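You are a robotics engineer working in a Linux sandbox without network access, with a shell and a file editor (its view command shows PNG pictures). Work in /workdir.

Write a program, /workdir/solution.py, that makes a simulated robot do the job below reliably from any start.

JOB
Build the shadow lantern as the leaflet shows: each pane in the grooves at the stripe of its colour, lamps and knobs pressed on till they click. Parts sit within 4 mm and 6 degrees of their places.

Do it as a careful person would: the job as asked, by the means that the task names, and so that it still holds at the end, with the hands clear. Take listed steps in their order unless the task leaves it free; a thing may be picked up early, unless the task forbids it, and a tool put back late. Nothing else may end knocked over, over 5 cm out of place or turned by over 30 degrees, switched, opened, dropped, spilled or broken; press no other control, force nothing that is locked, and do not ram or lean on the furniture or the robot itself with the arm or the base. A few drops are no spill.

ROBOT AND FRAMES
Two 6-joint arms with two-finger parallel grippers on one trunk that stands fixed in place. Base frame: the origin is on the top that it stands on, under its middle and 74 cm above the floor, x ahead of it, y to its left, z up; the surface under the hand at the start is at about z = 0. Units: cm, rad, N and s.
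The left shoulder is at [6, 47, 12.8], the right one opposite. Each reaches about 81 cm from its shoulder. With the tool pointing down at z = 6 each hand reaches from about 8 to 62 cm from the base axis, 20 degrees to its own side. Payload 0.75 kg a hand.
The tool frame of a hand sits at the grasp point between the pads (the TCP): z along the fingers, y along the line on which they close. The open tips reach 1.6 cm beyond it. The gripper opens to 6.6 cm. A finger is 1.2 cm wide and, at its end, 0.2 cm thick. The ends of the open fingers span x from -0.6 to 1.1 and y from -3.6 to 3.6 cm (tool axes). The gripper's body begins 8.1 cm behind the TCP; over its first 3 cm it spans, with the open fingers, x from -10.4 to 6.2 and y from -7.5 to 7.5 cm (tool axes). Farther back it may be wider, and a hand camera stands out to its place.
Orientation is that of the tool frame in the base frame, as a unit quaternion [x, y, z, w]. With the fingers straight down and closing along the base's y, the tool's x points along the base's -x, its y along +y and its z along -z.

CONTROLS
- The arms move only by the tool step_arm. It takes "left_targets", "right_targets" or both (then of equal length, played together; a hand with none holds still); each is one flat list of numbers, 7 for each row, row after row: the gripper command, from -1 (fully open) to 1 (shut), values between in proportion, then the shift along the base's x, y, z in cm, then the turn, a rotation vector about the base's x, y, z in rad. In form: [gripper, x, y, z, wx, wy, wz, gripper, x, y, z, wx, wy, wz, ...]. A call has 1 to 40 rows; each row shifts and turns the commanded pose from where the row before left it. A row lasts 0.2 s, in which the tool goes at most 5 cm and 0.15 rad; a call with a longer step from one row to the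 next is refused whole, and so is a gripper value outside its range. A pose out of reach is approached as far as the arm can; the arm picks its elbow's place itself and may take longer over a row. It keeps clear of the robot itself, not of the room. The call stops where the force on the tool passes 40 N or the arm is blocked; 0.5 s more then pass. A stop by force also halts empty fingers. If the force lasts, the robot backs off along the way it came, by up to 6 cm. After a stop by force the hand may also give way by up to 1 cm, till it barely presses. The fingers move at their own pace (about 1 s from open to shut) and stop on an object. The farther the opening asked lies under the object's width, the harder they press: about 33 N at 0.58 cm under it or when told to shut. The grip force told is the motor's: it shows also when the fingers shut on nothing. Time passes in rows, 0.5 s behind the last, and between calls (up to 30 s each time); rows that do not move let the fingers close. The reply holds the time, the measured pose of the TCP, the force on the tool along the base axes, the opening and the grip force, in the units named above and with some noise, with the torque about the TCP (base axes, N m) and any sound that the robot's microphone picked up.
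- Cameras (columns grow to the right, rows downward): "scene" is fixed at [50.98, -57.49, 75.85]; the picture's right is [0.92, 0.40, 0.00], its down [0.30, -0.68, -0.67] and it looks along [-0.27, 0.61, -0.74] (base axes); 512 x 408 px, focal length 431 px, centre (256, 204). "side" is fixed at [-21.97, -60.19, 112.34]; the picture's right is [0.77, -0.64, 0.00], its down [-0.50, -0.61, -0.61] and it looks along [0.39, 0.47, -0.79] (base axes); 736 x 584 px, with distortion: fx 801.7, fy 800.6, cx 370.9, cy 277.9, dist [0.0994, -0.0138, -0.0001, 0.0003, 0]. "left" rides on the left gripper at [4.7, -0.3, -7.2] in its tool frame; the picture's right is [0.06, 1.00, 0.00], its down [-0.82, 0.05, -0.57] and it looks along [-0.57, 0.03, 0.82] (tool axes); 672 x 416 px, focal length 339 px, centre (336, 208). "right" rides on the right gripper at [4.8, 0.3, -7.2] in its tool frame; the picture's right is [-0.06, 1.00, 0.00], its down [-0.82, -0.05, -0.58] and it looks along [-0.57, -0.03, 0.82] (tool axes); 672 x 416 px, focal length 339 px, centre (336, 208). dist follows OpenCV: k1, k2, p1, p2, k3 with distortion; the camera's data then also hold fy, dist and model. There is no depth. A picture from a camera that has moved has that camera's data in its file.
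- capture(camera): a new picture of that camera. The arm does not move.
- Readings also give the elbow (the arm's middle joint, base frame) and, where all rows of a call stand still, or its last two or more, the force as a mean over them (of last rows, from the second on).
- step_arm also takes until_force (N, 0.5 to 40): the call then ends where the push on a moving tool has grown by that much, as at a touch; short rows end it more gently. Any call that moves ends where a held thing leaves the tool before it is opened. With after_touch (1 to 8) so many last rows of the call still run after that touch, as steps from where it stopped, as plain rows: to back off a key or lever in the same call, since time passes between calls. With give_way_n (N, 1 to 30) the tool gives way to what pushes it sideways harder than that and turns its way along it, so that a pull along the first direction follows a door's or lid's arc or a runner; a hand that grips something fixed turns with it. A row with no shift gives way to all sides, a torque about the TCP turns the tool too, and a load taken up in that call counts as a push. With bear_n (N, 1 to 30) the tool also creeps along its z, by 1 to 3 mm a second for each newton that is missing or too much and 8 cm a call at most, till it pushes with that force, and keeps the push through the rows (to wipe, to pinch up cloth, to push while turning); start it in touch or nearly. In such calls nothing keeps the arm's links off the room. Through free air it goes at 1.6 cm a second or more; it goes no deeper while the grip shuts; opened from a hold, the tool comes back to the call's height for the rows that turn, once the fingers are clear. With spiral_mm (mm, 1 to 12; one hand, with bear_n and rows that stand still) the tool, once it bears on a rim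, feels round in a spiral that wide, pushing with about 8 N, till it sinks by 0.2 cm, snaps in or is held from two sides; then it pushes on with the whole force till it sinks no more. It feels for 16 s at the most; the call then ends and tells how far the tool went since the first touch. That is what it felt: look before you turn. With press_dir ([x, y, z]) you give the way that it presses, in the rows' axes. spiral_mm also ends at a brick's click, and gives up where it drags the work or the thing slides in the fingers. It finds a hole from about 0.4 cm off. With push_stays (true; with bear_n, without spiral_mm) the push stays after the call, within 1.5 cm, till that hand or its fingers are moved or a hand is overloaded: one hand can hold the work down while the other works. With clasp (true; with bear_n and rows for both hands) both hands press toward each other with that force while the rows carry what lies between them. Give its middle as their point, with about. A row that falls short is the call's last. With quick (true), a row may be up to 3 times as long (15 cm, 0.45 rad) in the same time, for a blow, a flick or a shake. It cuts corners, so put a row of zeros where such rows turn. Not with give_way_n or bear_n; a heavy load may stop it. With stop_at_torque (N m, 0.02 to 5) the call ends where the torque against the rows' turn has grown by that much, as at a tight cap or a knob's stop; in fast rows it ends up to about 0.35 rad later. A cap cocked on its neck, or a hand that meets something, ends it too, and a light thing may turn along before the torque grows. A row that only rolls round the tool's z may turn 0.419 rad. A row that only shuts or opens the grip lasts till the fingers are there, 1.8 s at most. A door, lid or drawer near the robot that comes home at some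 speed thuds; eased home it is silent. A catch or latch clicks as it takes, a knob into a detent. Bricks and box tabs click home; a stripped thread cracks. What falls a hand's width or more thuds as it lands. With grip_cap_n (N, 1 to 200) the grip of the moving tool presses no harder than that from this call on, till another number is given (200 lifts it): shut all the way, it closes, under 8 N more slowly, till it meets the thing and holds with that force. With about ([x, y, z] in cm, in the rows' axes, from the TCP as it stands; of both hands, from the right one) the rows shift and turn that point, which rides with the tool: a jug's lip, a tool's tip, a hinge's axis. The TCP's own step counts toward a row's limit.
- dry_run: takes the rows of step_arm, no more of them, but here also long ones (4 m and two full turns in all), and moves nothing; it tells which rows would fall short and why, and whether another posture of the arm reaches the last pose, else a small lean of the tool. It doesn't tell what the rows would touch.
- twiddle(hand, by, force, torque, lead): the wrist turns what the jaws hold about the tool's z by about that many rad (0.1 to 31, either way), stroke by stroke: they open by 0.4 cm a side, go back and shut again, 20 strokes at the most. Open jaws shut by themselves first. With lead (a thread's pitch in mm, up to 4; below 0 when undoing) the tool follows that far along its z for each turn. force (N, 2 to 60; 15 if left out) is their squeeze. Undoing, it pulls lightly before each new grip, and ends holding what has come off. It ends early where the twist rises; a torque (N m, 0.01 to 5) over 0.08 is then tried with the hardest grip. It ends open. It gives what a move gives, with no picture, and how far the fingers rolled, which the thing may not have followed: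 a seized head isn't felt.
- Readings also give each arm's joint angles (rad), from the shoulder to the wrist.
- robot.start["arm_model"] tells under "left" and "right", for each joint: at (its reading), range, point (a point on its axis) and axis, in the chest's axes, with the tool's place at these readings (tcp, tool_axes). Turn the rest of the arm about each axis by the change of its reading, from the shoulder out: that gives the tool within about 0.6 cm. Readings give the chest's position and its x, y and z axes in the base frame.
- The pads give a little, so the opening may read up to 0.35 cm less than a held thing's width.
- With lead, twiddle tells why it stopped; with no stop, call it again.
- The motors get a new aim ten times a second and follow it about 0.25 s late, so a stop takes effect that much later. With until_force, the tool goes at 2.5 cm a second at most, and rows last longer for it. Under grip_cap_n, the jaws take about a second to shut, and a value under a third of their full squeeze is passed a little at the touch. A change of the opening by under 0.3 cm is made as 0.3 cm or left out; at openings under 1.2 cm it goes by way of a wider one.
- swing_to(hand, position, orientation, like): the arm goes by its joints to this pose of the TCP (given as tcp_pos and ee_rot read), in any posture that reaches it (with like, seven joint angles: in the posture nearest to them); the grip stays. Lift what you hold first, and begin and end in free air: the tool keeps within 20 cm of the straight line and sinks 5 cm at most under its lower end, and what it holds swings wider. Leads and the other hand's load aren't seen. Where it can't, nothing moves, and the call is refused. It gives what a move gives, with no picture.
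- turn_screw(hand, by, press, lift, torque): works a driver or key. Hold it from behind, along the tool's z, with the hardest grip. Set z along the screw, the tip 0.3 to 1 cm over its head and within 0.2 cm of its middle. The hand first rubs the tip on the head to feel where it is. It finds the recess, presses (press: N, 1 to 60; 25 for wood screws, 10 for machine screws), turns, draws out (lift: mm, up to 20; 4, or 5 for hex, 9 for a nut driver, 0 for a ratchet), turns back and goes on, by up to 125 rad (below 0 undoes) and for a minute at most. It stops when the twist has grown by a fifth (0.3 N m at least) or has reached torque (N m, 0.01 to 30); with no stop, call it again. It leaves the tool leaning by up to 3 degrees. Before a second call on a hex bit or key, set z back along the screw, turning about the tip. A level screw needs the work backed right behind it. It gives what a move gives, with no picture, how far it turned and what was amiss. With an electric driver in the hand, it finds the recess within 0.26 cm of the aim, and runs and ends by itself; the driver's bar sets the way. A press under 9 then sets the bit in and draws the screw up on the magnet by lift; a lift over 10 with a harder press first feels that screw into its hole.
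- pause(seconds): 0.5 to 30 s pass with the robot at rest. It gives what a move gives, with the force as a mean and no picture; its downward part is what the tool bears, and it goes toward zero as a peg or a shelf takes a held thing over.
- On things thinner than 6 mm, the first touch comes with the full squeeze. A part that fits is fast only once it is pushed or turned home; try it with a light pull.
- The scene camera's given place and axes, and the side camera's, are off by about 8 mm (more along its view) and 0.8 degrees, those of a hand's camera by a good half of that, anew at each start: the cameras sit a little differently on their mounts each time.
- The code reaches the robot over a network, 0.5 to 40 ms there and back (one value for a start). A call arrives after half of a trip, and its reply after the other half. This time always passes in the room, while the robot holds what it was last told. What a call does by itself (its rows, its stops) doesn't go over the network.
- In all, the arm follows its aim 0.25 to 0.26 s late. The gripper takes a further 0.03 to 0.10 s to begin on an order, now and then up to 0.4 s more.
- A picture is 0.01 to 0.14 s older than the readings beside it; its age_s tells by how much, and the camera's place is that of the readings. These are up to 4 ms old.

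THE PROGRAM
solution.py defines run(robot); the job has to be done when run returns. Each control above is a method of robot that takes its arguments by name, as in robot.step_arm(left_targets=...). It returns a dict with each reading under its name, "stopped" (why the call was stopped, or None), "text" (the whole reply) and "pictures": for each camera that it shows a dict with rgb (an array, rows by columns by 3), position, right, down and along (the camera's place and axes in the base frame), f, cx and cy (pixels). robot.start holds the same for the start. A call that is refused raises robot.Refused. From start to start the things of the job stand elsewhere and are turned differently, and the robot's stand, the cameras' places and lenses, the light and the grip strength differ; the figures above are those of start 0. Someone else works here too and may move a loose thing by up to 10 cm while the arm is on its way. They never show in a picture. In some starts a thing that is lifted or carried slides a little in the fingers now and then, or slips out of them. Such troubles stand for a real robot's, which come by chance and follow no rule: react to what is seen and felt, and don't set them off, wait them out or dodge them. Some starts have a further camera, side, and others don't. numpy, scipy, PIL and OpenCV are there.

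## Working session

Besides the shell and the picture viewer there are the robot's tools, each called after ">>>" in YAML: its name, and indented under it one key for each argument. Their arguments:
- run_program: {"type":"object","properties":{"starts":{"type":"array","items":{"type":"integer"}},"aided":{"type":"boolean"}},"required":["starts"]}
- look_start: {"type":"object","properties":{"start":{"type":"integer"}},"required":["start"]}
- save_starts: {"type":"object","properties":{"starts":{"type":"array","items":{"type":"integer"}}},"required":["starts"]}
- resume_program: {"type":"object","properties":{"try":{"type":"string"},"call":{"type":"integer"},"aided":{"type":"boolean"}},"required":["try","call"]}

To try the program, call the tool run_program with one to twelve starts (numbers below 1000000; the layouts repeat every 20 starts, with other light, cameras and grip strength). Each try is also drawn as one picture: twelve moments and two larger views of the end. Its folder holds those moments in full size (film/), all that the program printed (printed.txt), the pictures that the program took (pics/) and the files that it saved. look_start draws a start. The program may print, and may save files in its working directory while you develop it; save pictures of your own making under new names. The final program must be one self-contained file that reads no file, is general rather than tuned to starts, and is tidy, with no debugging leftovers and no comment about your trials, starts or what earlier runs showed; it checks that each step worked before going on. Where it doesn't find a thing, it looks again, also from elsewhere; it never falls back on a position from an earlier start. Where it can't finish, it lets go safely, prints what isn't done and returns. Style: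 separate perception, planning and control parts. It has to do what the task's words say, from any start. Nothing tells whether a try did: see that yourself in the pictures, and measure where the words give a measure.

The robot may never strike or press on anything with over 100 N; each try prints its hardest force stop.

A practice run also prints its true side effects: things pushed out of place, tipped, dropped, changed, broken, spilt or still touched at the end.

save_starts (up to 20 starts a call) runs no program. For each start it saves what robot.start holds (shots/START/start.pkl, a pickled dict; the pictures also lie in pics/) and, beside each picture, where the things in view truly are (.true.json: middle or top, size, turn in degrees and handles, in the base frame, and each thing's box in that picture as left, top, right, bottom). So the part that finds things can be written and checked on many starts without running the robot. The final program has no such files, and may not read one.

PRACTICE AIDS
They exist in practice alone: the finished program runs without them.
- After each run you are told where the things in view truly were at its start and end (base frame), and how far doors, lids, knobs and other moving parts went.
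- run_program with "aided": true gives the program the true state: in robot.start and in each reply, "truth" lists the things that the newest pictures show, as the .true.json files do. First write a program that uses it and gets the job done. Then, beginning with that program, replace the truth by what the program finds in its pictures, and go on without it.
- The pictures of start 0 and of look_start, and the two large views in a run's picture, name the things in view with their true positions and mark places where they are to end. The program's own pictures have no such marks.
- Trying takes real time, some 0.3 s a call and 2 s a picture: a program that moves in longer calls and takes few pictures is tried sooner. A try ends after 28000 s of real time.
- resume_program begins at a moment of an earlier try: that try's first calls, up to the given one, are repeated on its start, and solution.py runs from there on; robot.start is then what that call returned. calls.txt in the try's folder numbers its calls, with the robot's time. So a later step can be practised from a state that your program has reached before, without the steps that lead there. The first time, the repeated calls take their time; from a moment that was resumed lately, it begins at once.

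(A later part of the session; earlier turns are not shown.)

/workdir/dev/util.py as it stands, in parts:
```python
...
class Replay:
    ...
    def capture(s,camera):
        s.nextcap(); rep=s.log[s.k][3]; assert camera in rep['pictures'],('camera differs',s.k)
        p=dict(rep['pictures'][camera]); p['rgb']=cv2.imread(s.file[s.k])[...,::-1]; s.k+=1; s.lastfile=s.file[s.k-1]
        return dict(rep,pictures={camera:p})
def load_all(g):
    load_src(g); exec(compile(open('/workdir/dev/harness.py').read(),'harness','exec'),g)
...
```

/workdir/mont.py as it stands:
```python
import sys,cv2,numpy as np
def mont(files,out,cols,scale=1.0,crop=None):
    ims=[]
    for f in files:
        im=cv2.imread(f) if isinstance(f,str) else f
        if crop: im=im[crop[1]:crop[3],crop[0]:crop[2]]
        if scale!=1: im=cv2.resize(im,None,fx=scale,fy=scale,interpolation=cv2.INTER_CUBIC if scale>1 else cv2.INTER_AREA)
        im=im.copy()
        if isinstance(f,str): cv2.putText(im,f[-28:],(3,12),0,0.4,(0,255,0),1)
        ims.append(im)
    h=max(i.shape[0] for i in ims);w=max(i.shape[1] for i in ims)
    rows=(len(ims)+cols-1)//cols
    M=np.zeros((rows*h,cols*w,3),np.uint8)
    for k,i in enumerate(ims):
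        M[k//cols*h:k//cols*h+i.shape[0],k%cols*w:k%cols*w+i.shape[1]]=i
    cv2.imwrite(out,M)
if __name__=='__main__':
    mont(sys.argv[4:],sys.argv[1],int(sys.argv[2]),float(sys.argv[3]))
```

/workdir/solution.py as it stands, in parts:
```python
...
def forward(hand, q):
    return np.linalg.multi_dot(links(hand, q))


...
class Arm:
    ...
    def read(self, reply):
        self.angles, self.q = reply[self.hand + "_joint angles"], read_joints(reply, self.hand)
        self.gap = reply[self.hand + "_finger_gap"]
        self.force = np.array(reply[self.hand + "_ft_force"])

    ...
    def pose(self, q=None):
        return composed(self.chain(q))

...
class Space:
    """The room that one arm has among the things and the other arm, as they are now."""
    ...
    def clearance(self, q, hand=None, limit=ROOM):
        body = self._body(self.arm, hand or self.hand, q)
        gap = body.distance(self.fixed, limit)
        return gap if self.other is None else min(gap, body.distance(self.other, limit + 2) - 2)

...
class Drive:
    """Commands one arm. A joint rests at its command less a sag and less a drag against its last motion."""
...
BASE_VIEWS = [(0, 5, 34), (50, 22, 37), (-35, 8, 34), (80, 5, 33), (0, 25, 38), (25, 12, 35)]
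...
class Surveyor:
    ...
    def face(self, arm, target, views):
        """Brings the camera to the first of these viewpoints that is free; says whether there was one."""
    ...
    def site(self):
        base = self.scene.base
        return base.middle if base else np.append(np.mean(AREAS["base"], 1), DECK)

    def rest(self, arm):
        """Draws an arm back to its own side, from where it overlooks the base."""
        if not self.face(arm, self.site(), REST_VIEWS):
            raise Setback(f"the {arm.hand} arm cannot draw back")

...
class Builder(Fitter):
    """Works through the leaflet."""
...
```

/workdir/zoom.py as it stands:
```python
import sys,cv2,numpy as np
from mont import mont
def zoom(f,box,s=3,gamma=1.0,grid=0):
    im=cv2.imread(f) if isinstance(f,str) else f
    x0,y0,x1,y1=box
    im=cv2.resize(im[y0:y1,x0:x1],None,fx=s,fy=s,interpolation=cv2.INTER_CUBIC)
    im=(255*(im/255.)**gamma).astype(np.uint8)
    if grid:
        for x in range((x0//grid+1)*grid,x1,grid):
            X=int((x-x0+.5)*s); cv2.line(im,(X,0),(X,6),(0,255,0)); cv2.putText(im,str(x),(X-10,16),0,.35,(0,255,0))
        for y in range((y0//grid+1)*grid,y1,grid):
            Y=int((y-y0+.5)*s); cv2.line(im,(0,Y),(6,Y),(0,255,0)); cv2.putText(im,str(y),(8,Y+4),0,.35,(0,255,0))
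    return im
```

View /workdir/v/a.png

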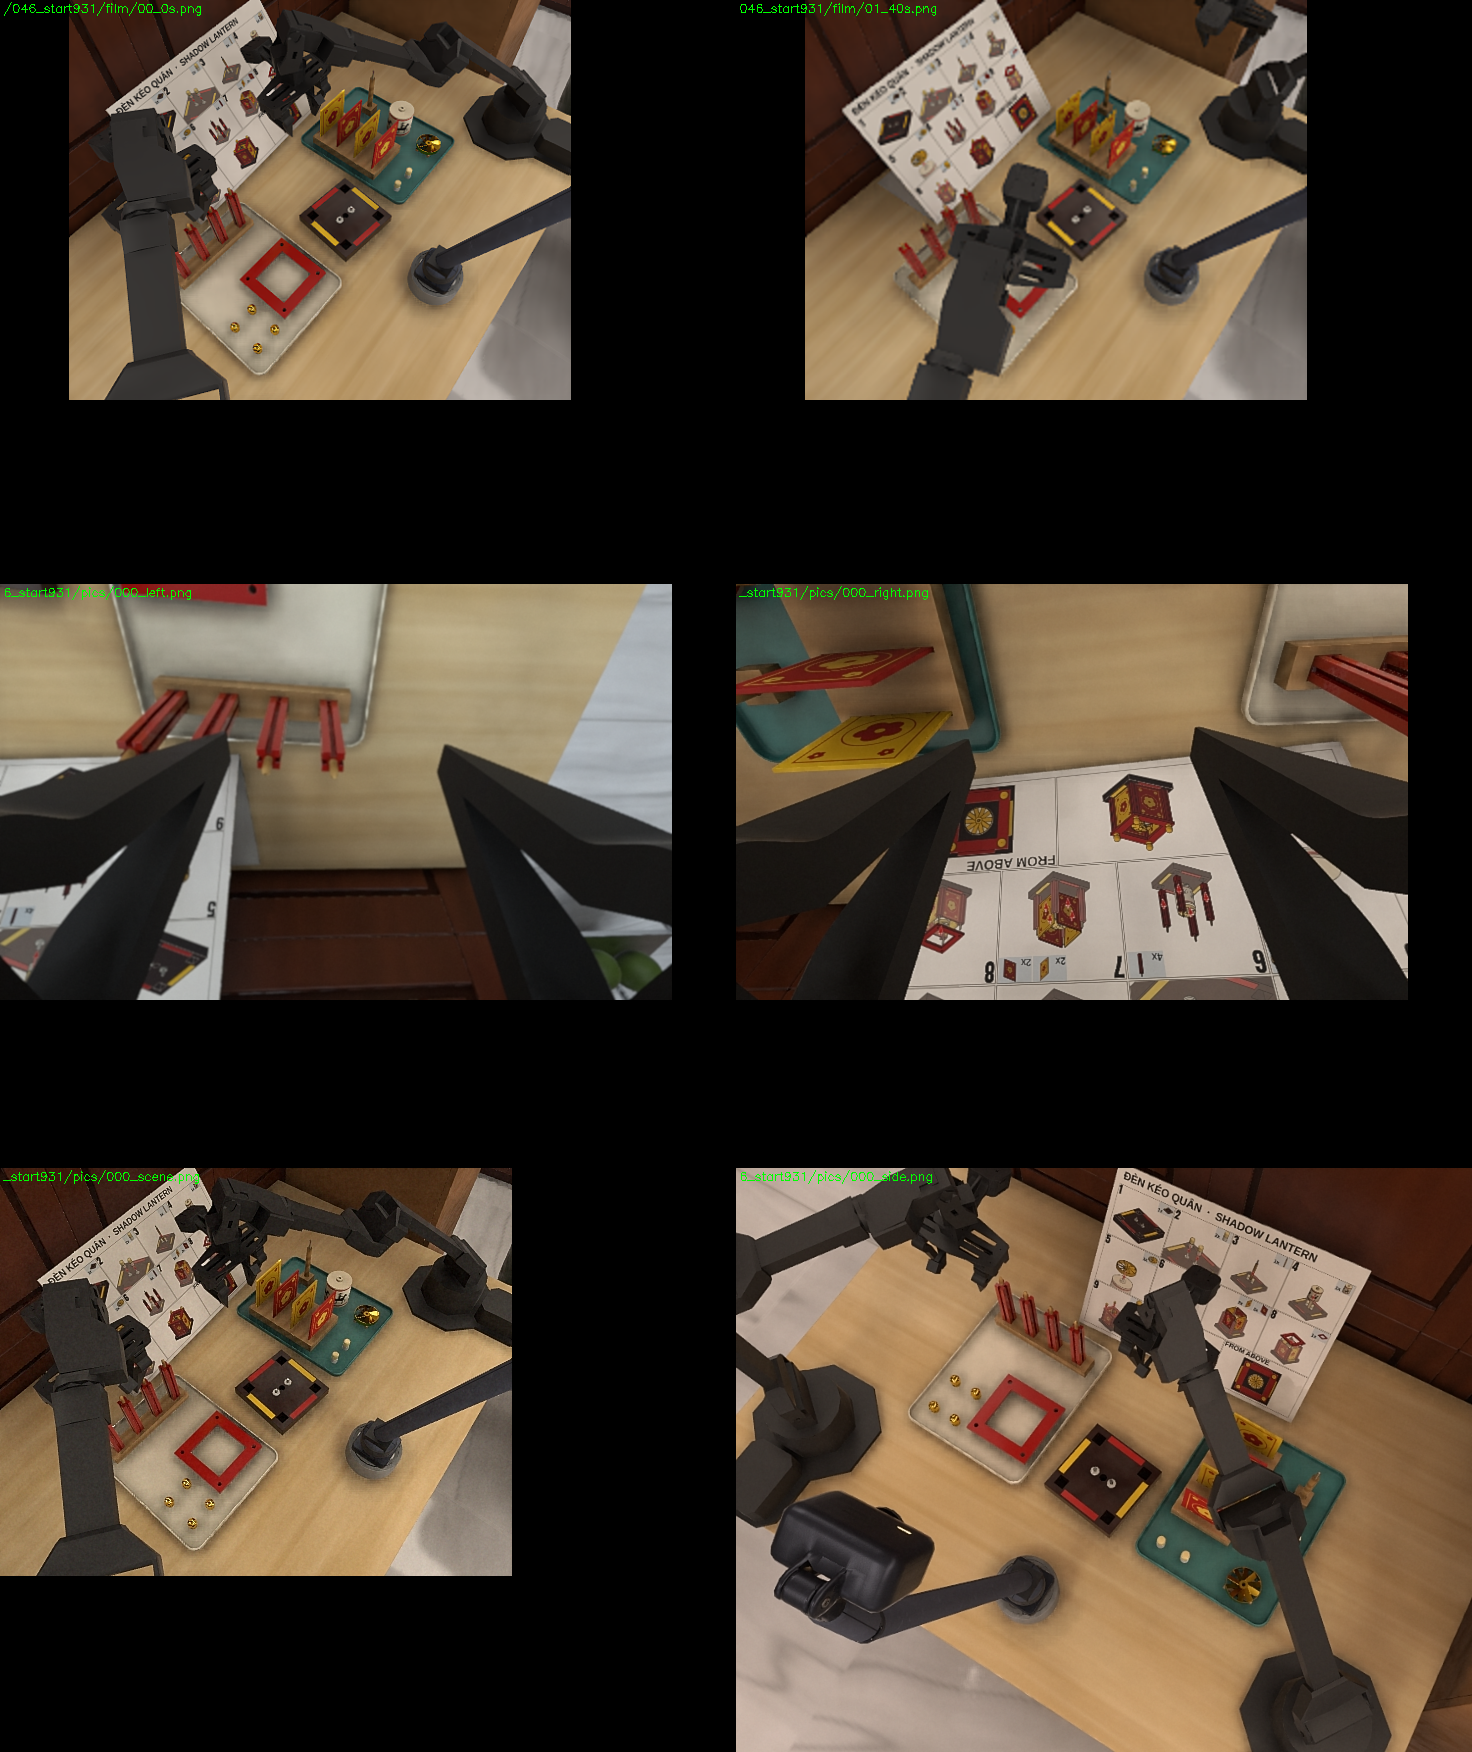

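View /workdir/v/b.png

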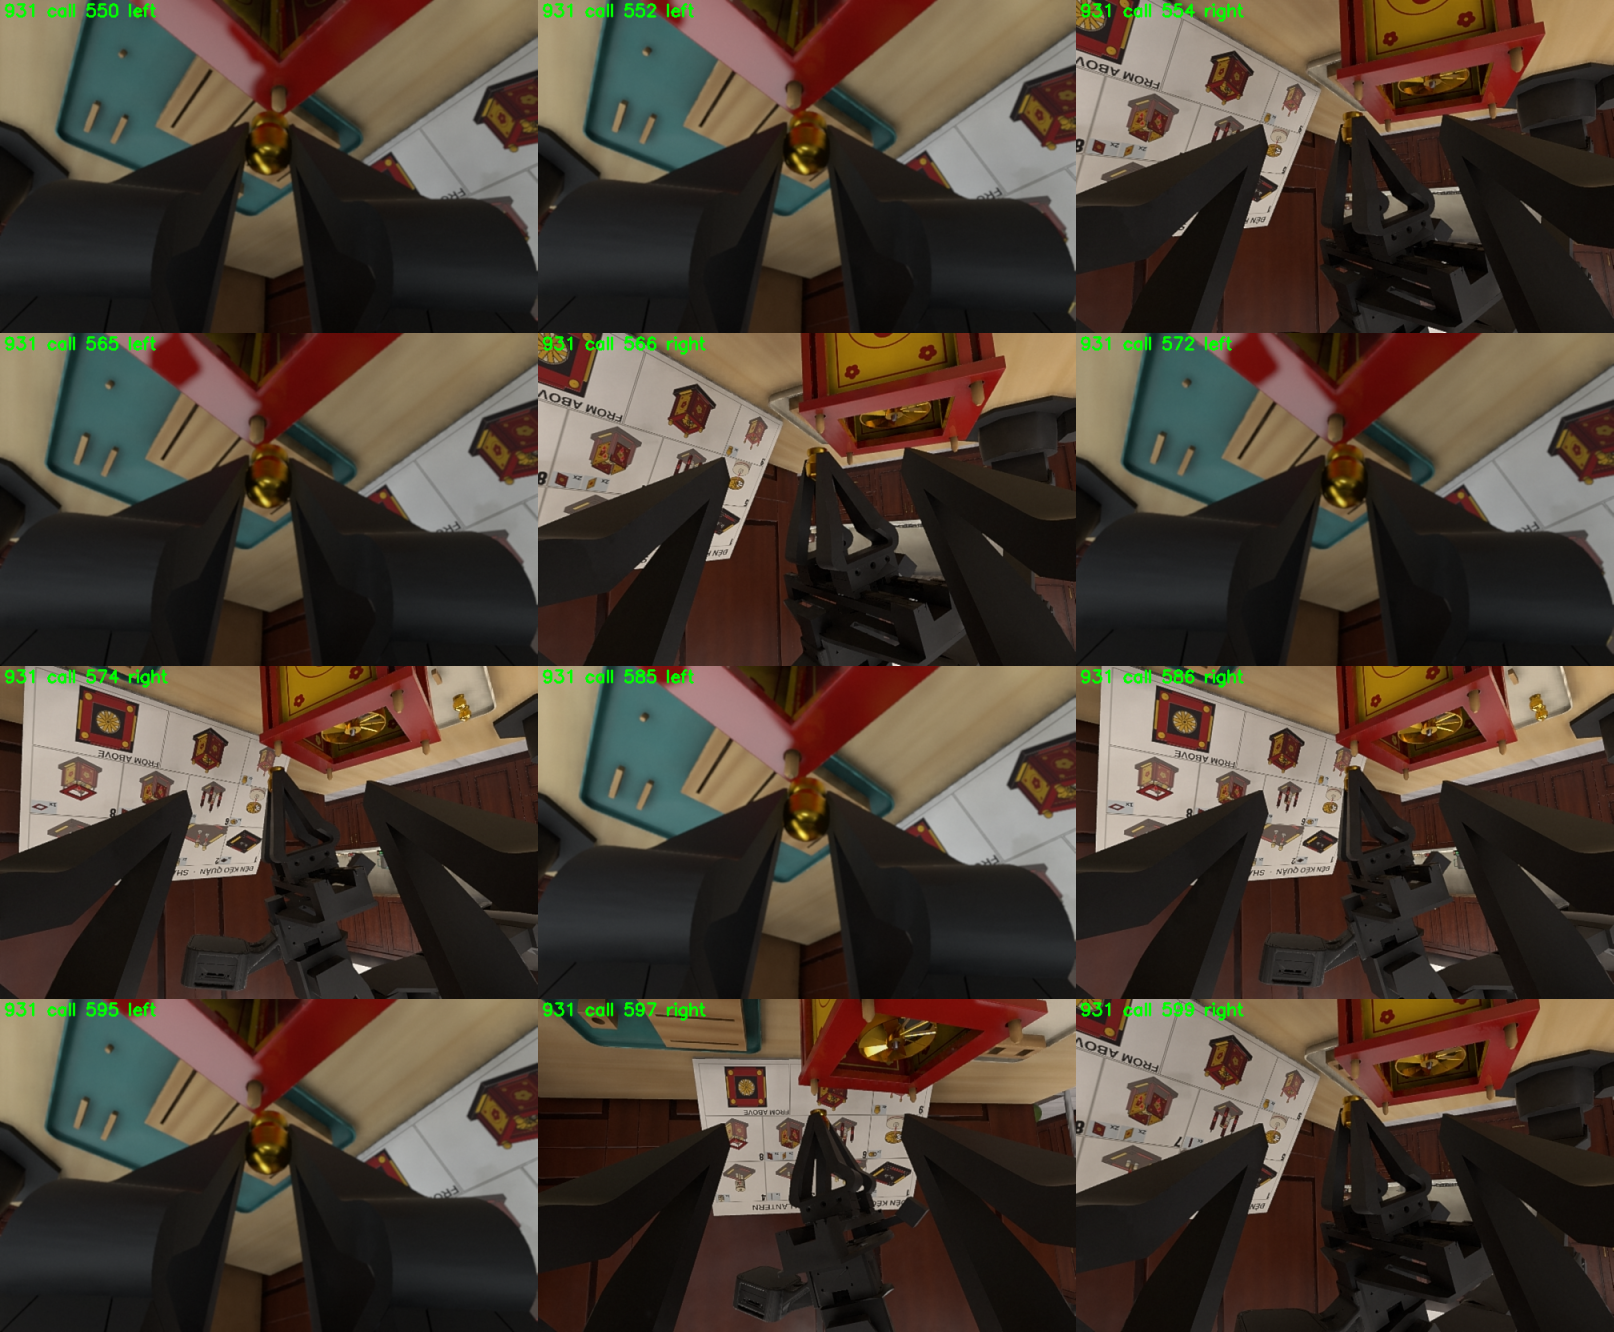

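```bash
cd /workdir && cat > dev/peek.py <<'EOF'
def run(robot):
    r = robot.start
    print(r["text"])
    for c in ("right", "scene", "side"):
        r = robot.capture(camera=c)
EOF
cp dev/peek.py solution.py; dev/p - <<'EOF'
from util import *; load_all(globals())
st=pickle.load(open('shots/931/start.pkl','rb'))
class R: start=st; Refused=Exception
job=Builder(R); sc=job.scene; l,r=sc.arms['left'],sc.arms['right']
print(r.q, r.pose()[:3,3], st['arm_model']['right'])
def send(self,commands):
    for k,c in enumerate(commands): print(self.hand,k+1,c,forward(self.hand,c)[:3,3], round(Space(sc,self.arm).clearance(c,None,10),1))if self.hand=='right' else 0
    self.arm.q=commands[-1]-self.sag
Drive.send=send; Drive._anchor=lambda s:None
job.rest(l); job.face(r,job.site(),[BASE_VIEWS[0]])
EOF
```

```text
[0.987 0.88  0.195 0.001 2.079 0.983] [35.218 -2.72  21.632] {'at': [0.98716, 0.87947, 0.0, 0.19635, 0.0014, 2.07904, 0.98297], 'range': [[-3.05433, 3.05433], [-1.81514, 1.22173], [0.0, 0.0], [0.03491, 3.10669], [-3.05433, 3.05433], [-1.8326, 2.19911], [-3.05433, 3.05433]], 'point': [[6.0, -47.0, -4.8], [6.0, -47.0, 0.0], [6.0, -47.0, 0.0], [20.83, -24.55, 14.54], [30.52, -9.86, 24.05], [35.37, -2.52, 28.8], [35.29, -2.63, 18.33]], 'axis': [[0.0, 0.0, 1.0], [-0.8345, 0.551, 0.0], [0.0, 0.0, 0.0], [-0.8345, 0.551, 0.0], [0.4849, 0.7343, 0.4751], [-0.8348, 0.5505, 0.0012], [-0.0082, -0.0103, -0.9999]], 'slides': [False, False, False, False, False, False, False], 'tcp': [35.22, -2.72, 8.83], 'tool_axes': [[-1.0, -0.004, 0.0074], [-0.0041, 0.9999, -0.0103], [-0.0074, -0.0103, -0.9999]]}
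right 1 [0.991 0.85  0.208 0.001 2.07  0.968] [34.937 -2.74  22.877] 5.0
right 2 [0.996 0.823 0.247 0.001 2.054 0.936] [34.616 -2.742 23.258] 5.5
right 3 [1.005 0.78  0.31  0.001 2.029 0.885] [34.072 -2.789 23.846] 6.1
right 4 [1.016 0.722 0.395 0.001 1.996 0.815] [33.301 -2.937 24.574] 6.8
right 5 [1.029 0.652 0.497 0.001 1.955 0.732] [32.309 -3.248 25.36 ] 7.5
right 6 [1.044 0.573 0.612 0.001 1.909 0.637] [31.12  -3.766 26.115] 8.3
right 7 [1.06  0.488 0.736 0.001 1.86  0.536] [29.78  -4.513 26.756] 8.9
right 8 [1.077 0.402 0.862 0.001 1.81  0.432] [28.352 -5.475 27.222] 9.4
right 9 [1.093 0.317 0.986 0.001 1.761 0.331] [26.916 -6.599 27.484] 9.6
right 10 [1.108 0.238 1.101 0.001 1.715 0.236] [25.551 -7.803 27.547] 9.7
right 11 [1.121 0.168 1.203 0.001 1.675 0.152] [24.333 -8.985 27.452] 8.7
right 12 [1.132 0.11  1.287 0.001 1.641 0.083] [ 23.326 -10.04   27.265] 7.6
right 13 [1.14  0.067 1.351 0.001 1.616 0.031] [ 22.575 -10.871  27.059] 6.8
right 14 [ 1.145  0.04   1.39   0.001  1.601 -0.001] [ 22.113 -11.401  26.904] 6.3
right 15 [ 1.147  0.031  1.403  0.001  1.595 -0.011] [ 21.957 -11.583  26.846] 6.1
right 16 [ 1.147  0.031  1.403  0.001  1.595 -0.011] [ 21.957 -11.583  26.846] 6.1
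right 17 [ 1.145  0.041  1.396  0.001  1.598 -0.008] [ 22.124 -11.45   26.674] 6.3
```

>>> resume_program:
  try: "046_start931"
  call: 4

```text
start 931: the program ran to its end; ended at 11 s after 3 calls; force stops 0; side effects: none; picture: runs/048_start931/film.png
truly, at the start (base frame, cm): lantern base middle [22.1, -0.6, 1.9], turned -98.0 degrees; bamboo spindle middle [36.3, -30.2, 7.2], turned -92.0 degrees; picture drum middle [27.3, -29.9, 3.9], turned -92.0 degrees; vane wheel middle [18.3, -28.7, 1.7], turned -92.0 degrees; lantern post middle [39.4, 29.5, 8.2], turned -92.0 degrees; lantern post middle [39.1, 24.5, 8.2], turned -92.0 degrees; lantern post middle [38.9, 19.5, 8.2], turned -92.0 degrees; lantern post middle [38.7, 14.5, 8.2], turned -92.0 degrees; red lantern pane middle [24.5, -18.4, 6.1], turned -92.0 degrees; yellow lantern pane middle [29.5, -18.5, 6.1], turned -92.0 degrees; red lantern pane middle [34.5, -18.6, 6.1], turned -92.0 degrees; yellow lantern pane middle [39.5, -18.8, 6.1], turned -92.0 degrees; lantern top frame middle [23.8, 18.0, 1.6], turned -92.0 degrees; little lamp middle [17.7, -14.2, 1.8], turned -92.0 degrees; little lamp middle [17.6, -18.7, 1.8], turned -92.0 degrees; gold knob middle [18.4, 31.4, 1.7], turned -92.0 degrees
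truly, at the end (base frame, cm): lantern base middle [22.1, -0.6, 1.9], turned -98.0 degrees; bamboo spindle middle [36.3, -30.2, 7.2], turned -92.0 degrees; picture drum middle [27.3, -29.9, 3.9], turned -92.0 degrees; vane wheel middle [18.3, -28.7, 1.7], turned -92.0 degrees; lantern post middle [39.4, 29.5, 8.2], turned -92.0 degrees; lantern post middle [39.1, 24.5, 8.2], turned -92.0 degrees; lantern post middle [38.9, 19.5, 8.2], turned -92.0 degrees; lantern post middle [38.7, 14.5, 8.2], turned -92.0 degrees; red lantern pane middle [24.5, -18.4, 6.1], turned -92.0 degrees; yellow lantern pane middle [29.5, -18.5, 6.1], turned -92.0 degrees; red lantern pane middle [34.5, -18.6, 6.1], turned -92.0 degrees; yellow lantern pane middle [39.5, -18.8, 6.1], turned -92.0 degrees; lantern top frame middle [23.8, 18.0, 1.6], turned -92.0 degrees; little lamp middle [17.7, -14.2, 1.8], turned -92.0 degrees; little lamp middle [17.6, -18.7, 1.8], turned -92.0 degrees; gold knob middle [18.4, 31.4, 1.7], turned -92.0 degrees
clock: 10.4
left_tcp_pos: [16.6, 21.7, 26.09]
left_ee_rot: [0.542, 0.803, -0.138, 0.204]
left_ft_force: [0.1, 0.6, 0.9]
left_ft_torque: [0.02, 0.1, -0.05]
left_finger_gap: 6.6
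left_finger_force: 0.1
left_joint angles: [1.166, -0.599, 0.0, 2.079, 0.01, 1.164, -0.023]
left_elbow: [1.29, 57.98, 40.9]
right_tcp_pos: [26.73, -0.97, 27.56]
right_ee_rot: [-0.543, 0.839, 0.015, 0.021]
right_ft_force: [-0.8, -2.2, -3.7]
right_ft_torque: [0.0, -0.01, -0.01]
right_finger_gap: 6.6
right_finger_force: 0.1
right_joint angles: [1.147, 0.834, 0.0, 0.052, 0.002, 2.204, -0.002]
right_elbow: [16.8, -23.11, 28.49]
right joints allow a turn about the tool's z of: [0.0, 0.0]
chest position: [-0.01, -0.01, 12.79]
chest axes: [[1.0, 0.0, 0.0], [0.0, 1.0, 0.0], [0.0, 0.0, 1.0]]
stops so far: 1
stopped in row 17 (right hand): the arm was blocked; the commanded pose is now the measured one
```

```bash
cd /workdir && cp old/final_b.py solution.py && wc -l solution.py && python3 -c "import ast;ast.parse(open('solution.py').read());print('ok')" && ls src && wc -l src/* && ls runs | tail -20
```

```text
2345 solution.py
ok
a_geometry.py
b_shapes.py
c_parts.py
d_fitting.py
e_kit.py
f_arm.py
g_scene.py
h_planning.py
i_drive.py
j_survey.py
k_builder.py
l_job.py
   158 src/a_geometry.py
   135 src/b_shapes.py
   140 src/c_parts.py
   393 src/d_fitting.py
   128 src/e_kit.py
   143 src/f_arm.py
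   276 src/g_scene.py
   267 src/h_planning.py
   122 src/i_drive.py
   158 src/j_survey.py
   291 src/k_builder.py
   175 src/l_job.py
  2386 total
043_start923
043_start924
043_start925
043_start926
043_start927
043_start928
043_start929
044_start924
045_start927
046_start930
046_start931
046_start932
046_start933
046_start934
046_start935
046_start936
046_start937
046_start938
046_start939
048_start931
```

```bash
cd /workdir && cat src/i_drive.py src/k_builder.py
```

```text
# ======================================================================================
# Control 1: moving soft, sticky joints
# ======================================================================================

class Setback(Exception):
    """A step did not go as planned; it may be tried again."""


def eased(count):
    return (1 - np.cos(np.pi * np.arange(1, count + 1) / count)) / 2


class Drive:
    """Commands one arm. A joint rests at its command less a sag and less a drag against its last motion."""

    SAG = np.array([0, -11, -7, 0, -1, 0]) * 1e-3
    DRAG = np.array([2.5, 10, 7, 3.5, 3, 3.5]) * 1e-3
    SCATTER = np.array([1.5, 2, 2.5, 2.5, 3, 3]) * 1e-3
    DRIFT = np.array([0.006, 0.018, 0.012, 0.008, 0.01, 0.01])   # of the sag, with the arm's travel
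    STIFFNESS = np.array([100, 265, 290, 55, 110, 20]) * 100.0   # N cm / rad

    def __init__(self, robot, arm, arms):
        self.robot, self.arm, self.arms, self.hand = robot, arm, arms, arm.hand
        self.sag, self.drag = self.SAG.copy(), self.DRAG.copy()
        self.doubt = np.tile(np.diag([0.006, 0.003]) ** 2, (6, 1, 1))
        self.aim, self.adrift = forward(self.hand, arm.q + self.sag), True
        self.grip, self.sounds, self.lesson = -1.0, [], None

    def send(self, commands):
        """Plays joint commands, one for each row."""
        for first in range(0, len(commands), 40):
            rows, aims = [], [self.aim] + [forward(self.hand, c) for c in commands[first:first + 40]]
            for a, b in zip(aims, aims[1:]):
                rows += [self.grip, *(b[:3, 3] - a[:3, 3]), *rotvec(b[:3, :3] @ a[:3, :3].T)]
            self._step(rows)
            self.aim = aims[-1]

    def _step(self, rows, **options):
        self._call(self.robot.step_arm, **{self.hand + "_targets": [float(x) for x in rows]}, **options)

    def _call(self, control, **arguments):
        try:
            reply = control(**arguments)
        except self.robot.Refused as refusal:
            raise Setback(f"a move of the {self.hand} arm was refused ({refusal})") from refusal
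        for arm in self.arms:
            arm.read(reply)
        self.sounds += [line for line in reply["text"].splitlines() if line.startswith("heard")]
        if extra(reply): print("      text", extra(reply))  # DBG
        if reply["stopped"] or "out of reach" in reply["text"]:
            self.aim, self.adrift = forward(self.hand, self.arm.q), True
            raise Setback(f"the {self.hand} arm was stopped ({reply['stopped'] or 'out of reach'})")

    def _anchor(self):
        """Rows only add to the robot's own aim, so where that is not known, it is set outright to where the arm is."""
        self.adrift, aim = False, forward(self.hand, self.arm.q + self.sag)
        self._call(self.robot.swing_to, hand=self.hand, position=aim[:3, 3].tolist(),
                   orientation=Rotation.from_matrix(aim[:3, :3]).as_quat().tolist(), like=list(self.arm.angles))
        self.aim = aim

    def _play(self, legs, free, slack=True):
        """Plays legs of postures. A free move touches nothing; with slack it ends with the joints unloaded."""
        start = last = self.arm.q
        commands, ways = [], np.zeros(6)
        for leg in legs:
            steps = np.diff([last, *leg], axis=0)
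            for posture, step in zip(leg, steps):
                ways = np.where(np.abs(steps).sum(0) > 0.0015, np.sign(step), ways)
                commands.append(posture + self.sag + self.drag * ways)
            last = leg[-1]
        self.send(commands + commands[-1:] + [last + self.sag] * slack)
        self.lesson = last - self.arm.q, ways, np.abs(last - start).max()
        if free and not self.adrift:
            self.learn()

    def learn(self):
        """A Kalman update of each joint's sag and drag by how far the last move fell short."""
        shortfall, ways, travel = self.lesson
        self.doubt[:, 0, 0] += (0.0009 + self.DRIFT * travel) ** 2
        self.doubt[:, 1, 1] += (0.0002 + 0.001 * travel) ** 2
        slope = np.c_[np.ones(6), ways]
        link = np.einsum("jab,jb->ja", self.doubt, slope)
        gain = link / ((link * slope).sum(1) + self.SCATTER ** 2 + (self.drag * (ways == 0)) ** 2)[:, None]
        self.sag += gain[:, 0] * shortfall
        self.drag = np.clip(self.drag + gain[:, 1] * shortfall, 0.001, 0.018)
        self.doubt -= gain[:, :, None] * link[:, None]

    def follow(self, path, pace=3.5):
        """Goes from posture to posture through free air, at most pace cm a row."""
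        if self.adrift:
            self._anchor()
        self._play([a + eased(int(1.5 * stride(self.hand, a, b) / pace) + 2)[:, None] * (b - a)
                    for a, b in zip([self.arm.q, *path], path)], True)

    def line(self, *poses, pace=1.0, free=True, slack=True):
        """Takes the tool straight from pose to pose."""
        legs = []
        for a, b in zip([self.arm.pose(), *poses], poses):
            twist = twist_between(a, b)
            count = int(1.5 * max(np.linalg.norm(twist[:3]), 20 * np.linalg.norm(twist[3:])) / pace) + 2
            legs.append([self.arm.joints_for(nudged(a, twist * share), LEEWAY) for share in eased(count)])
            if any(q is None for q in legs[-1]):
                raise Setback(f"a straight move is beyond the {self.hand} arm's reach")
        self._play(legs, free, slack)

    def push(self, posture, point, force):
        """Bears down at a point on the tool, with each joint commanded just so far that it keeps the posture."""
        torques = -force * jacobian(self.hand, posture, point)[2]
        self._ramp(posture + self.sag + torques / self.STIFFNESS)

    def relax(self):
        self._ramp(self.arm.q + self.sag)

    def _ramp(self, command):
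        start = backward(self.hand, self.aim)
        self.send([*(start + eased(4)[:, None] * (command - start)), command])

    def fingers(self, gap, squeeze=200):
        self.grip = float(np.clip(1 - 2 * gap / OPEN, -1, 1))
        self._step([self.grip, 0, 0, 0, 0, 0, 0], grip_cap_n=squeeze)


# ======================================================================================
# Control 3: taking a part and seating it
# ======================================================================================

PECKS = (4, 6, 10)  # how often a part is lowered after each measurement from new sides


class Fitter(Surveyor):
    """Carries out a plan, step by step; a step that fails raises a Setback."""

    def reach(self, arm, *poses):
        """The posture for the first of these poses that is within reach."""
        postures = (arm.joints_for(T, leeway) for leeway in (0, LEEWAY) for T in poses)
        q = next((q for q in postures if q is not None), None)
        if q is None:
            raise Setback(f"a pose is beyond the {arm.hand} arm's reach")
        return q

    def make_room(self, plan):
        """Takes the idle arm out of the way; the working one goes first where it hems that one in."""
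        idle = self.scene.other(plan.arm)
        withdraw = self.park if idle is self.nearer_first(plan.part)[0] else self.rest
        try:
            withdraw(idle)
        except Setback:
            self.rest(plan.arm)
            withdraw(idle)
        if idle.gap < OPEN - 0.3:
            self.drives[idle].fingers(OPEN)

    def gripping(self, plan):
        kind = plan.part.kind
        return max(0.1, 0.6 * kind.width - 0.2) < plan.arm.gap < kind.width + 0.35

    def line_up(self, plan):
        """Brings the open hand before the part, anew if that turns out to stand elsewhere."""
        arm, part, seen = plan.arm, plan.part, False
        for _ in range(3):
            self.go(arm, self.reach(arm, backed(plan.grasp(), 6)))
            self.drives[arm].fingers(part.kind.opening)
            expected = inverse(arm.pose()) @ part.T
            if self.sight([arm], part)[0] < SEEN and not seen:
                if not self.inspect([arm], part):
                    break
            elif np.linalg.norm((arm.pose() @ expected - part.T)[:2, 3]) < 0.8:
                return
            else: print("  line up again", (arm.pose() @ expected - part.T)[:3, 3])  # DBG
            seen = True
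        raise Setback(f"the {part.kind.name} is not where it was")

    def take(self, plan):
        arm, kind, drive = plan.arm, plan.part.kind, self.drives[plan.arm]
        self.line_up(plan)
        self.approach(arm, backed(plan.grasp(), 2.5))
        for rise in (0, 0.25):
            drive.line(shifted(plan.grasp(), rise * UP), pace=0.8)
            print("  grasp error", twist_between(plan.grasp(), arm.pose()), end="")  # DBG
            drive.fingers(0, kind.squeeze)
            print("  gap", arm.gap, "error", twist_between(plan.grasp(), arm.pose()))  # DBG
            if self.gripping(plan):
                self.grasped(plan)
                return drive.line(shifted(arm.pose(), plan.lift * UP), free=False)
            if arm.gap < kind.width:
                break
            drive.fingers(kind.opening)
        raise Setback(f"the fingers missed the {kind.name}")

    def approach(self, arm, T):
        """Takes the tool straight to a pose, again till it comes to rest there."""
        for within in (0.25, 0.35, 0.5):
            self.drives[arm].line(T)
            if np.linalg.norm((arm.pose() - T)[:3, 3]) < within:
                return
        raise Setback(f"the {arm.hand} hand is held up on its way")

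    def grasped(self, plan):
        """Enters the part as held: the pads centre it, and along them it stays as it was."""
        plan.origin = plan.part.T @ upright(yaw=plan.turn)
        slip = inverse(plan.arm.pose()) @ plan.grasp() @ rigid(None, PINCH)
        slip = rigid(rot_y(rotvec(slip[:3, :3])[1]), slip[:3, 3] * (1, 0, 1))
        self.scene.put(plan.part, slip, plan.part.kind.grip_doubt, plan.arm, inverse(plan.pinch))

    def held_at(self, plan, rise):
        """The tool's pose with the part that far over the mouth of its seat."""
        return mouth(self.scene, plan, rise) @ inverse(plan.part.on_parent)

    def depth(self, plan):
        tip = plan.part.kind.tip * UP
        return (apply(mouth(self.scene, plan), tip) - apply(plan.part.T, tip))[2]

    def subjects(self, plan):
        return [plan.part, self.scene.base] + hosts_of(self.scene, plan.part.kind, plan.seat)

    def look(self, plan, arms, subjects=None):
        """Measures the held part, which may have slid, and what it goes onto; gives their sightings."""
        scene, part = self.scene, plan.part
        if not self.gripping(plan):
            raise Setback(f"the {part.kind.name} has left the fingers")
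        shots, subjects = [scene.photograph(arm) for arm in arms], subjects or self.subjects(plan)
        found = scene.study(shots, subjects, partial(search_with_jumps, {part.pose: SLIDE, scene.base.pose: SHOVE}))
        if found[part][0] < SEEN and found[part][1] > 60 and scene.regain(part, shots):
            found[part] = SEEN, found[part][1]
        print("  look", *[arm.hand for arm in arms], [np.round(v, 2).tolist() for v in found.values()], "doubt %.3f" % misgiving(scene, plan), "grip", twist_between(rigid(None, PINCH), part.pose.T), "off", self.off(plan))  # DBG
        surroundings = [sighting for subject, sighting in found.items() if subject is not part]
        if refuting(surroundings) and not convincing([self.sight(self.drives, scene.base)]):
            raise Setback("the base is not where it was")
        return found

    def bring(self, plan):
        scene, arm, kind = self.scene, plan.arm, plan.part.kind
        if refuting([self.sight([scene.other(arm)], scene.base)]):
            raise Setback("the base is not where it was")
        self.go(arm, self.reach(arm, *(self.held_at(plan, kind.clear - kind.entry + more) for more in (0.5, 0, -0.4))))
        scene.belief.loosen(plan.part.pose, 0.5 * kind.grip_doubt)
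        scene.belief.loosen(scene.base.pose, spread(0.05, 0, 0, 0.3))
        self.look(plan, [arm])
        self.drives[arm].line(self.held_at(plan, kind.perch))

    def observe(self, plan):
        """Measures the held part against its seat with both hands' cameras, from as many sides as help."""
        scene, observer, part = self.scene, self.scene.other(plan.arm), plan.part
        looks = [self.look(plan, [plan.arm])]
        for count in range(3):
            doubt = misgiving(scene, plan)
            if count and doubt < 0.03:
                break
            ranked = ranked_views(scene, plan, self.subjects(plan))
            views = [q for hope, q in ranked if hope < 0.85 * doubt or not count]
            views.sort(key=lambda q: any(np.abs(q - used).max() < 0.25 for used in plan.views))
            if not any(self.try_going(observer, q) for q in views[:6]):
                break
            plan.views.append(observer.q)
            looks.append(self.look(plan, [observer]))
        seen = {subject for found in looks for subject, (share, _) in found.items() if share >= SEEN}
        if part not in seen or len(seen) < 2 or refuting(found[part] for found in looks):
            raise Setback(f"the {part.kind.name} is not seen over its seat")

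    def unsettle(self, plan, much=1.0):
        """Allows for touches, which may have shifted the held part, its hosts and the base."""
        belief = self.scene.belief
        belief.loosen(plan.part.pose, much * plan.part.kind.grip_doubt * (0.5, 0.2, 0.5, 0.4, 0.8, 0.4))
        belief.loosen(self.scene.base.pose, much * spread(0.04, 0, 0, 0.25))
        for host in self.subjects(plan)[2:]:
            belief.loosen(host.pose, much * spread(0.015, 0, 0.2, 0.7))

    def keep_in_sight(self, plan, subjects=None):
        if self.look(plan, self.drives, subjects)[plan.part][0] < SEEN:
            raise Setback(f"the {plan.part.kind.name} is no longer seen in the fingers")

    def look_again(self, plan):
        self.unsettle(plan)
        self.keep_in_sight(plan)

    def hover(self, plan, offset, rise=0.35, within=0.1):
        """Brings the part down to a spot over the mouth of its seat, again till it comes to rest there."""
        high, low = (shifted(self.held_at(plan, rise + more), offset) for more in (0.55, 0))
        tip = apply(plan.part.on_parent, plan.part.kind.tip * UP)
        for count in range(5):
            self.drives[plan.arm].line(*[high] * int(-self.depth(plan) < rise + 0.35), low, pace=0.5, slack=False)
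            miss = apply(plan.arm.pose(), tip) - apply(low, tip)
            print("    hover", (10 * miss).round(1), end="")  # DBG
            if np.linalg.norm(miss * (1, 1, 0.4)) < within + 0.02 * count:
                break
        print()  # DBG

    def caught(self, plan):
        """Whether the held part has swung or slid, as a wide one does unfelt where it is held up."""
        kind, before = plan.part.kind, plan.part.pose.T
        self.keep_in_sight(plan, [plan.part])
        slip = np.abs(twist_between(before, plan.part.pose.T))
        return slip[4] > max(0.04, 0.3 / (kind.lever + kind.width / 2)) or slip[2] > 0.3

    def sink(self, plan, offset):
        """Lowers the part in short steps till something bears it; gives how far it then is over its seat."""
        arm, drive, entry, borne = plan.arm, self.drives[plan.arm], plan.part.kind.entry, False
        unladen, depth = arm.force[2], self.depth(plan)
        goal = depth
        while not borne and depth < entry:
            goal = max(0.22, goal + 0.15, min(depth + np.clip(0.6 * depth, 0.3, 1.0), entry + 0.25))
            drive.line(shifted(self.held_at(plan, -goal), offset), pace=0.5, free=False, slack=False)
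            before, depth = depth, self.depth(plan)
            pressing = arm.force[2] > unladen + 3.5 and (depth < 0.2 or depth < before + 0.08)
            borne = goal - depth > (0.12 if pressing else 0.35 if depth < 0.2 else 0.62)
            print("      sink %.2f" % goal, self.off(plan), "F %.1f" % (arm.force[2] - unladen))  # DBG
            if plan.part.kind.wide and before < 0.5 <= depth and self.caught(plan):
                return entry
            if 1 < depth < entry - 2.5 and goal - depth < 0.25:
                drive.learn()
        return entry - depth

    def peck(self, plan, pecks):
        """Lowers the part in a widening pattern, with a fresh look now and then; says whether it went home."""
        kind, drive, jammed = plan.part.kind, self.drives[plan.arm], False
        if kind.perch > 2:
            self.hover(plan, np.zeros(3), kind.perch - 0.4, 0.18)
        for count in range(pecks):
            if jammed or count and count % (2 if kind.lever > 3 else 3) == 0:
                drive.line(self.held_at(plan, 1.0), pace=0.5, free=not jammed)
                self.look_again(plan)
            offset = 0.06 * np.sqrt(max(0, count - 1)) * heading(2.4 * (count + pecks))
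            print("   peck", count, (10 * offset[:2]).round(1), end="")  # DBG
            self.hover(plan, offset)
            left = self.sink(plan, offset)
            jammed = kind.home < left < kind.entry - 0.35
            if jammed:
                drive.relax()
                self.look_again(plan)
                left = self.sink(plan, 0 * offset)
            if left < kind.home:
                return True
            if kind.steady and plan.askew:
                raise Setback(f"the {kind.name} has slid in the fingers")
        return False

    def insert(self, plan):
        """Measures and pecks in rounds till the part is down at its seat."""
        for pecks in PECKS:
            self.observe(plan)
            mark(self, plan, "over")  # DBG
            if self.peck(plan, pecks):
                return
            self.drives[plan.arm].line(self.held_at(plan, plan.part.kind.perch), pace=0.5, free=False)
            self.unsettle(plan, 2)
            plan.arm.wander(1)
        raise Setback(f"the {plan.part.kind.name} does not find its seat")

    def press(self, plan):
        """Pushes harder and harder till the part clicks."""
        arm, drive, posture = plan.arm, self.drives[plan.arm], plan.arm.q
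        foot = (forward(arm.hand, posture) @ plan.part.on_parent)[:3, 3]
        for force in range(10, plan.part.kind.press + 1, 5):
            drive.push(posture, foot, force)
            print("    push", force, self.off(plan), "F", arm.force)  # DBG
            if any(word in sound for sound in drive.sounds for word in ("snap", "click")):
                plan.clicked = True
                return
        raise Setback(f"the {plan.part.kind.name} does not click")

    def let_go(self, plan):
        """Opens wide: the hand may spring aside once it is free, and a finger that rubs would lift the part."""
        drive = self.drives[plan.arm]
        drive.relax()
        drive.fingers(widest_release(self.scene, plan))
        self.spring(plan)  # DBG

    def spring(self, plan):  # DBG
        scene, part = self.scene, plan.part; shots = [scene.photograph(plan.arm)]  # DBG
        mem, before, soft = scene.belief.remember(), part.on_parent, part.kind.soft; part.kind.soft = False  # DBG
        scene.belief.loosen(part.pose, np.array([.3, .4, .15, .01, .01, .01]))  # DBG
        found = scene.study(shots, [part], search)[part]  # DBG
        print("  spring", part.kind.name, "gap", plan.arm.gap, np.round(found, 2), (part.pose.T - rigid(None, PINCH))[:3, 3], (part.on_parent - before)[:3, 3])  # DBG
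        scene.belief.recall(mem); part.kind.soft = soft  # DBG

    def back_off(self, arm):
        """Draws the open fingers off a part, and then as far back as the arm reaches."""
        near, *far = (backed(arm.pose(), way) for way in (2, 5, 4, 3))
        self.drives[arm].line(near, pace=0.6)
        self.drives[arm].line(next((T for T in far if arm.joints_for(T, LEEWAY) is not None), near))

    def seat(self, plan):
        """Brings the held part to its seat and leaves it there."""
        self.bring(plan)
        self.drives[plan.arm].sounds.clear()
        self.insert(plan)
        if plan.part.kind.press:
            self.press(plan)
        self.let_go(plan)
        self.presume_seated(plan)
        self.back_off(plan.arm)

    def presume_seated(self, plan):
        """Enters the part at its seat, for the cameras to bear out or to correct."""
        self.scene.put(plan.part, plan.seat, spread(0.04, 0.15, 0.2, 2 * bool(plan.part.kind.period)), self.scene.base)

    def confirm(self, plan):
        """Checks with both cameras that the part sits where it should."""
        part = plan.part
        sighting = self.sight(self.drives, part)
        print("  confirm", np.round(sighting, 2), twist_between(plan.seat, part.on_parent))  # DBG
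        if not self.inspect([plan.arm, self.scene.other(plan.arm)], part, sighting):
            raise Setback(f"the {part.kind.name} is not seen at its seat")
        if not part.sits_right:
            self.presume_seated(plan)  # so that the next look, from elsewhere, judges afresh
            raise Setback(f"the {part.kind.name} does not seem to sit right")
        mark(self, plan, "done")  # DBG

    def off(self, plan):  # DBG
        tip, M, T = plan.part.kind.tip * UP, mouth(self.scene, plan), plan.part.T  # DBG
        return np.r_[10 * (apply(T, tip) - apply(M, tip)), 1000 * rotvec(T[:3, :3] @ M[:3, :3].T)].round(1)  # DBG
```

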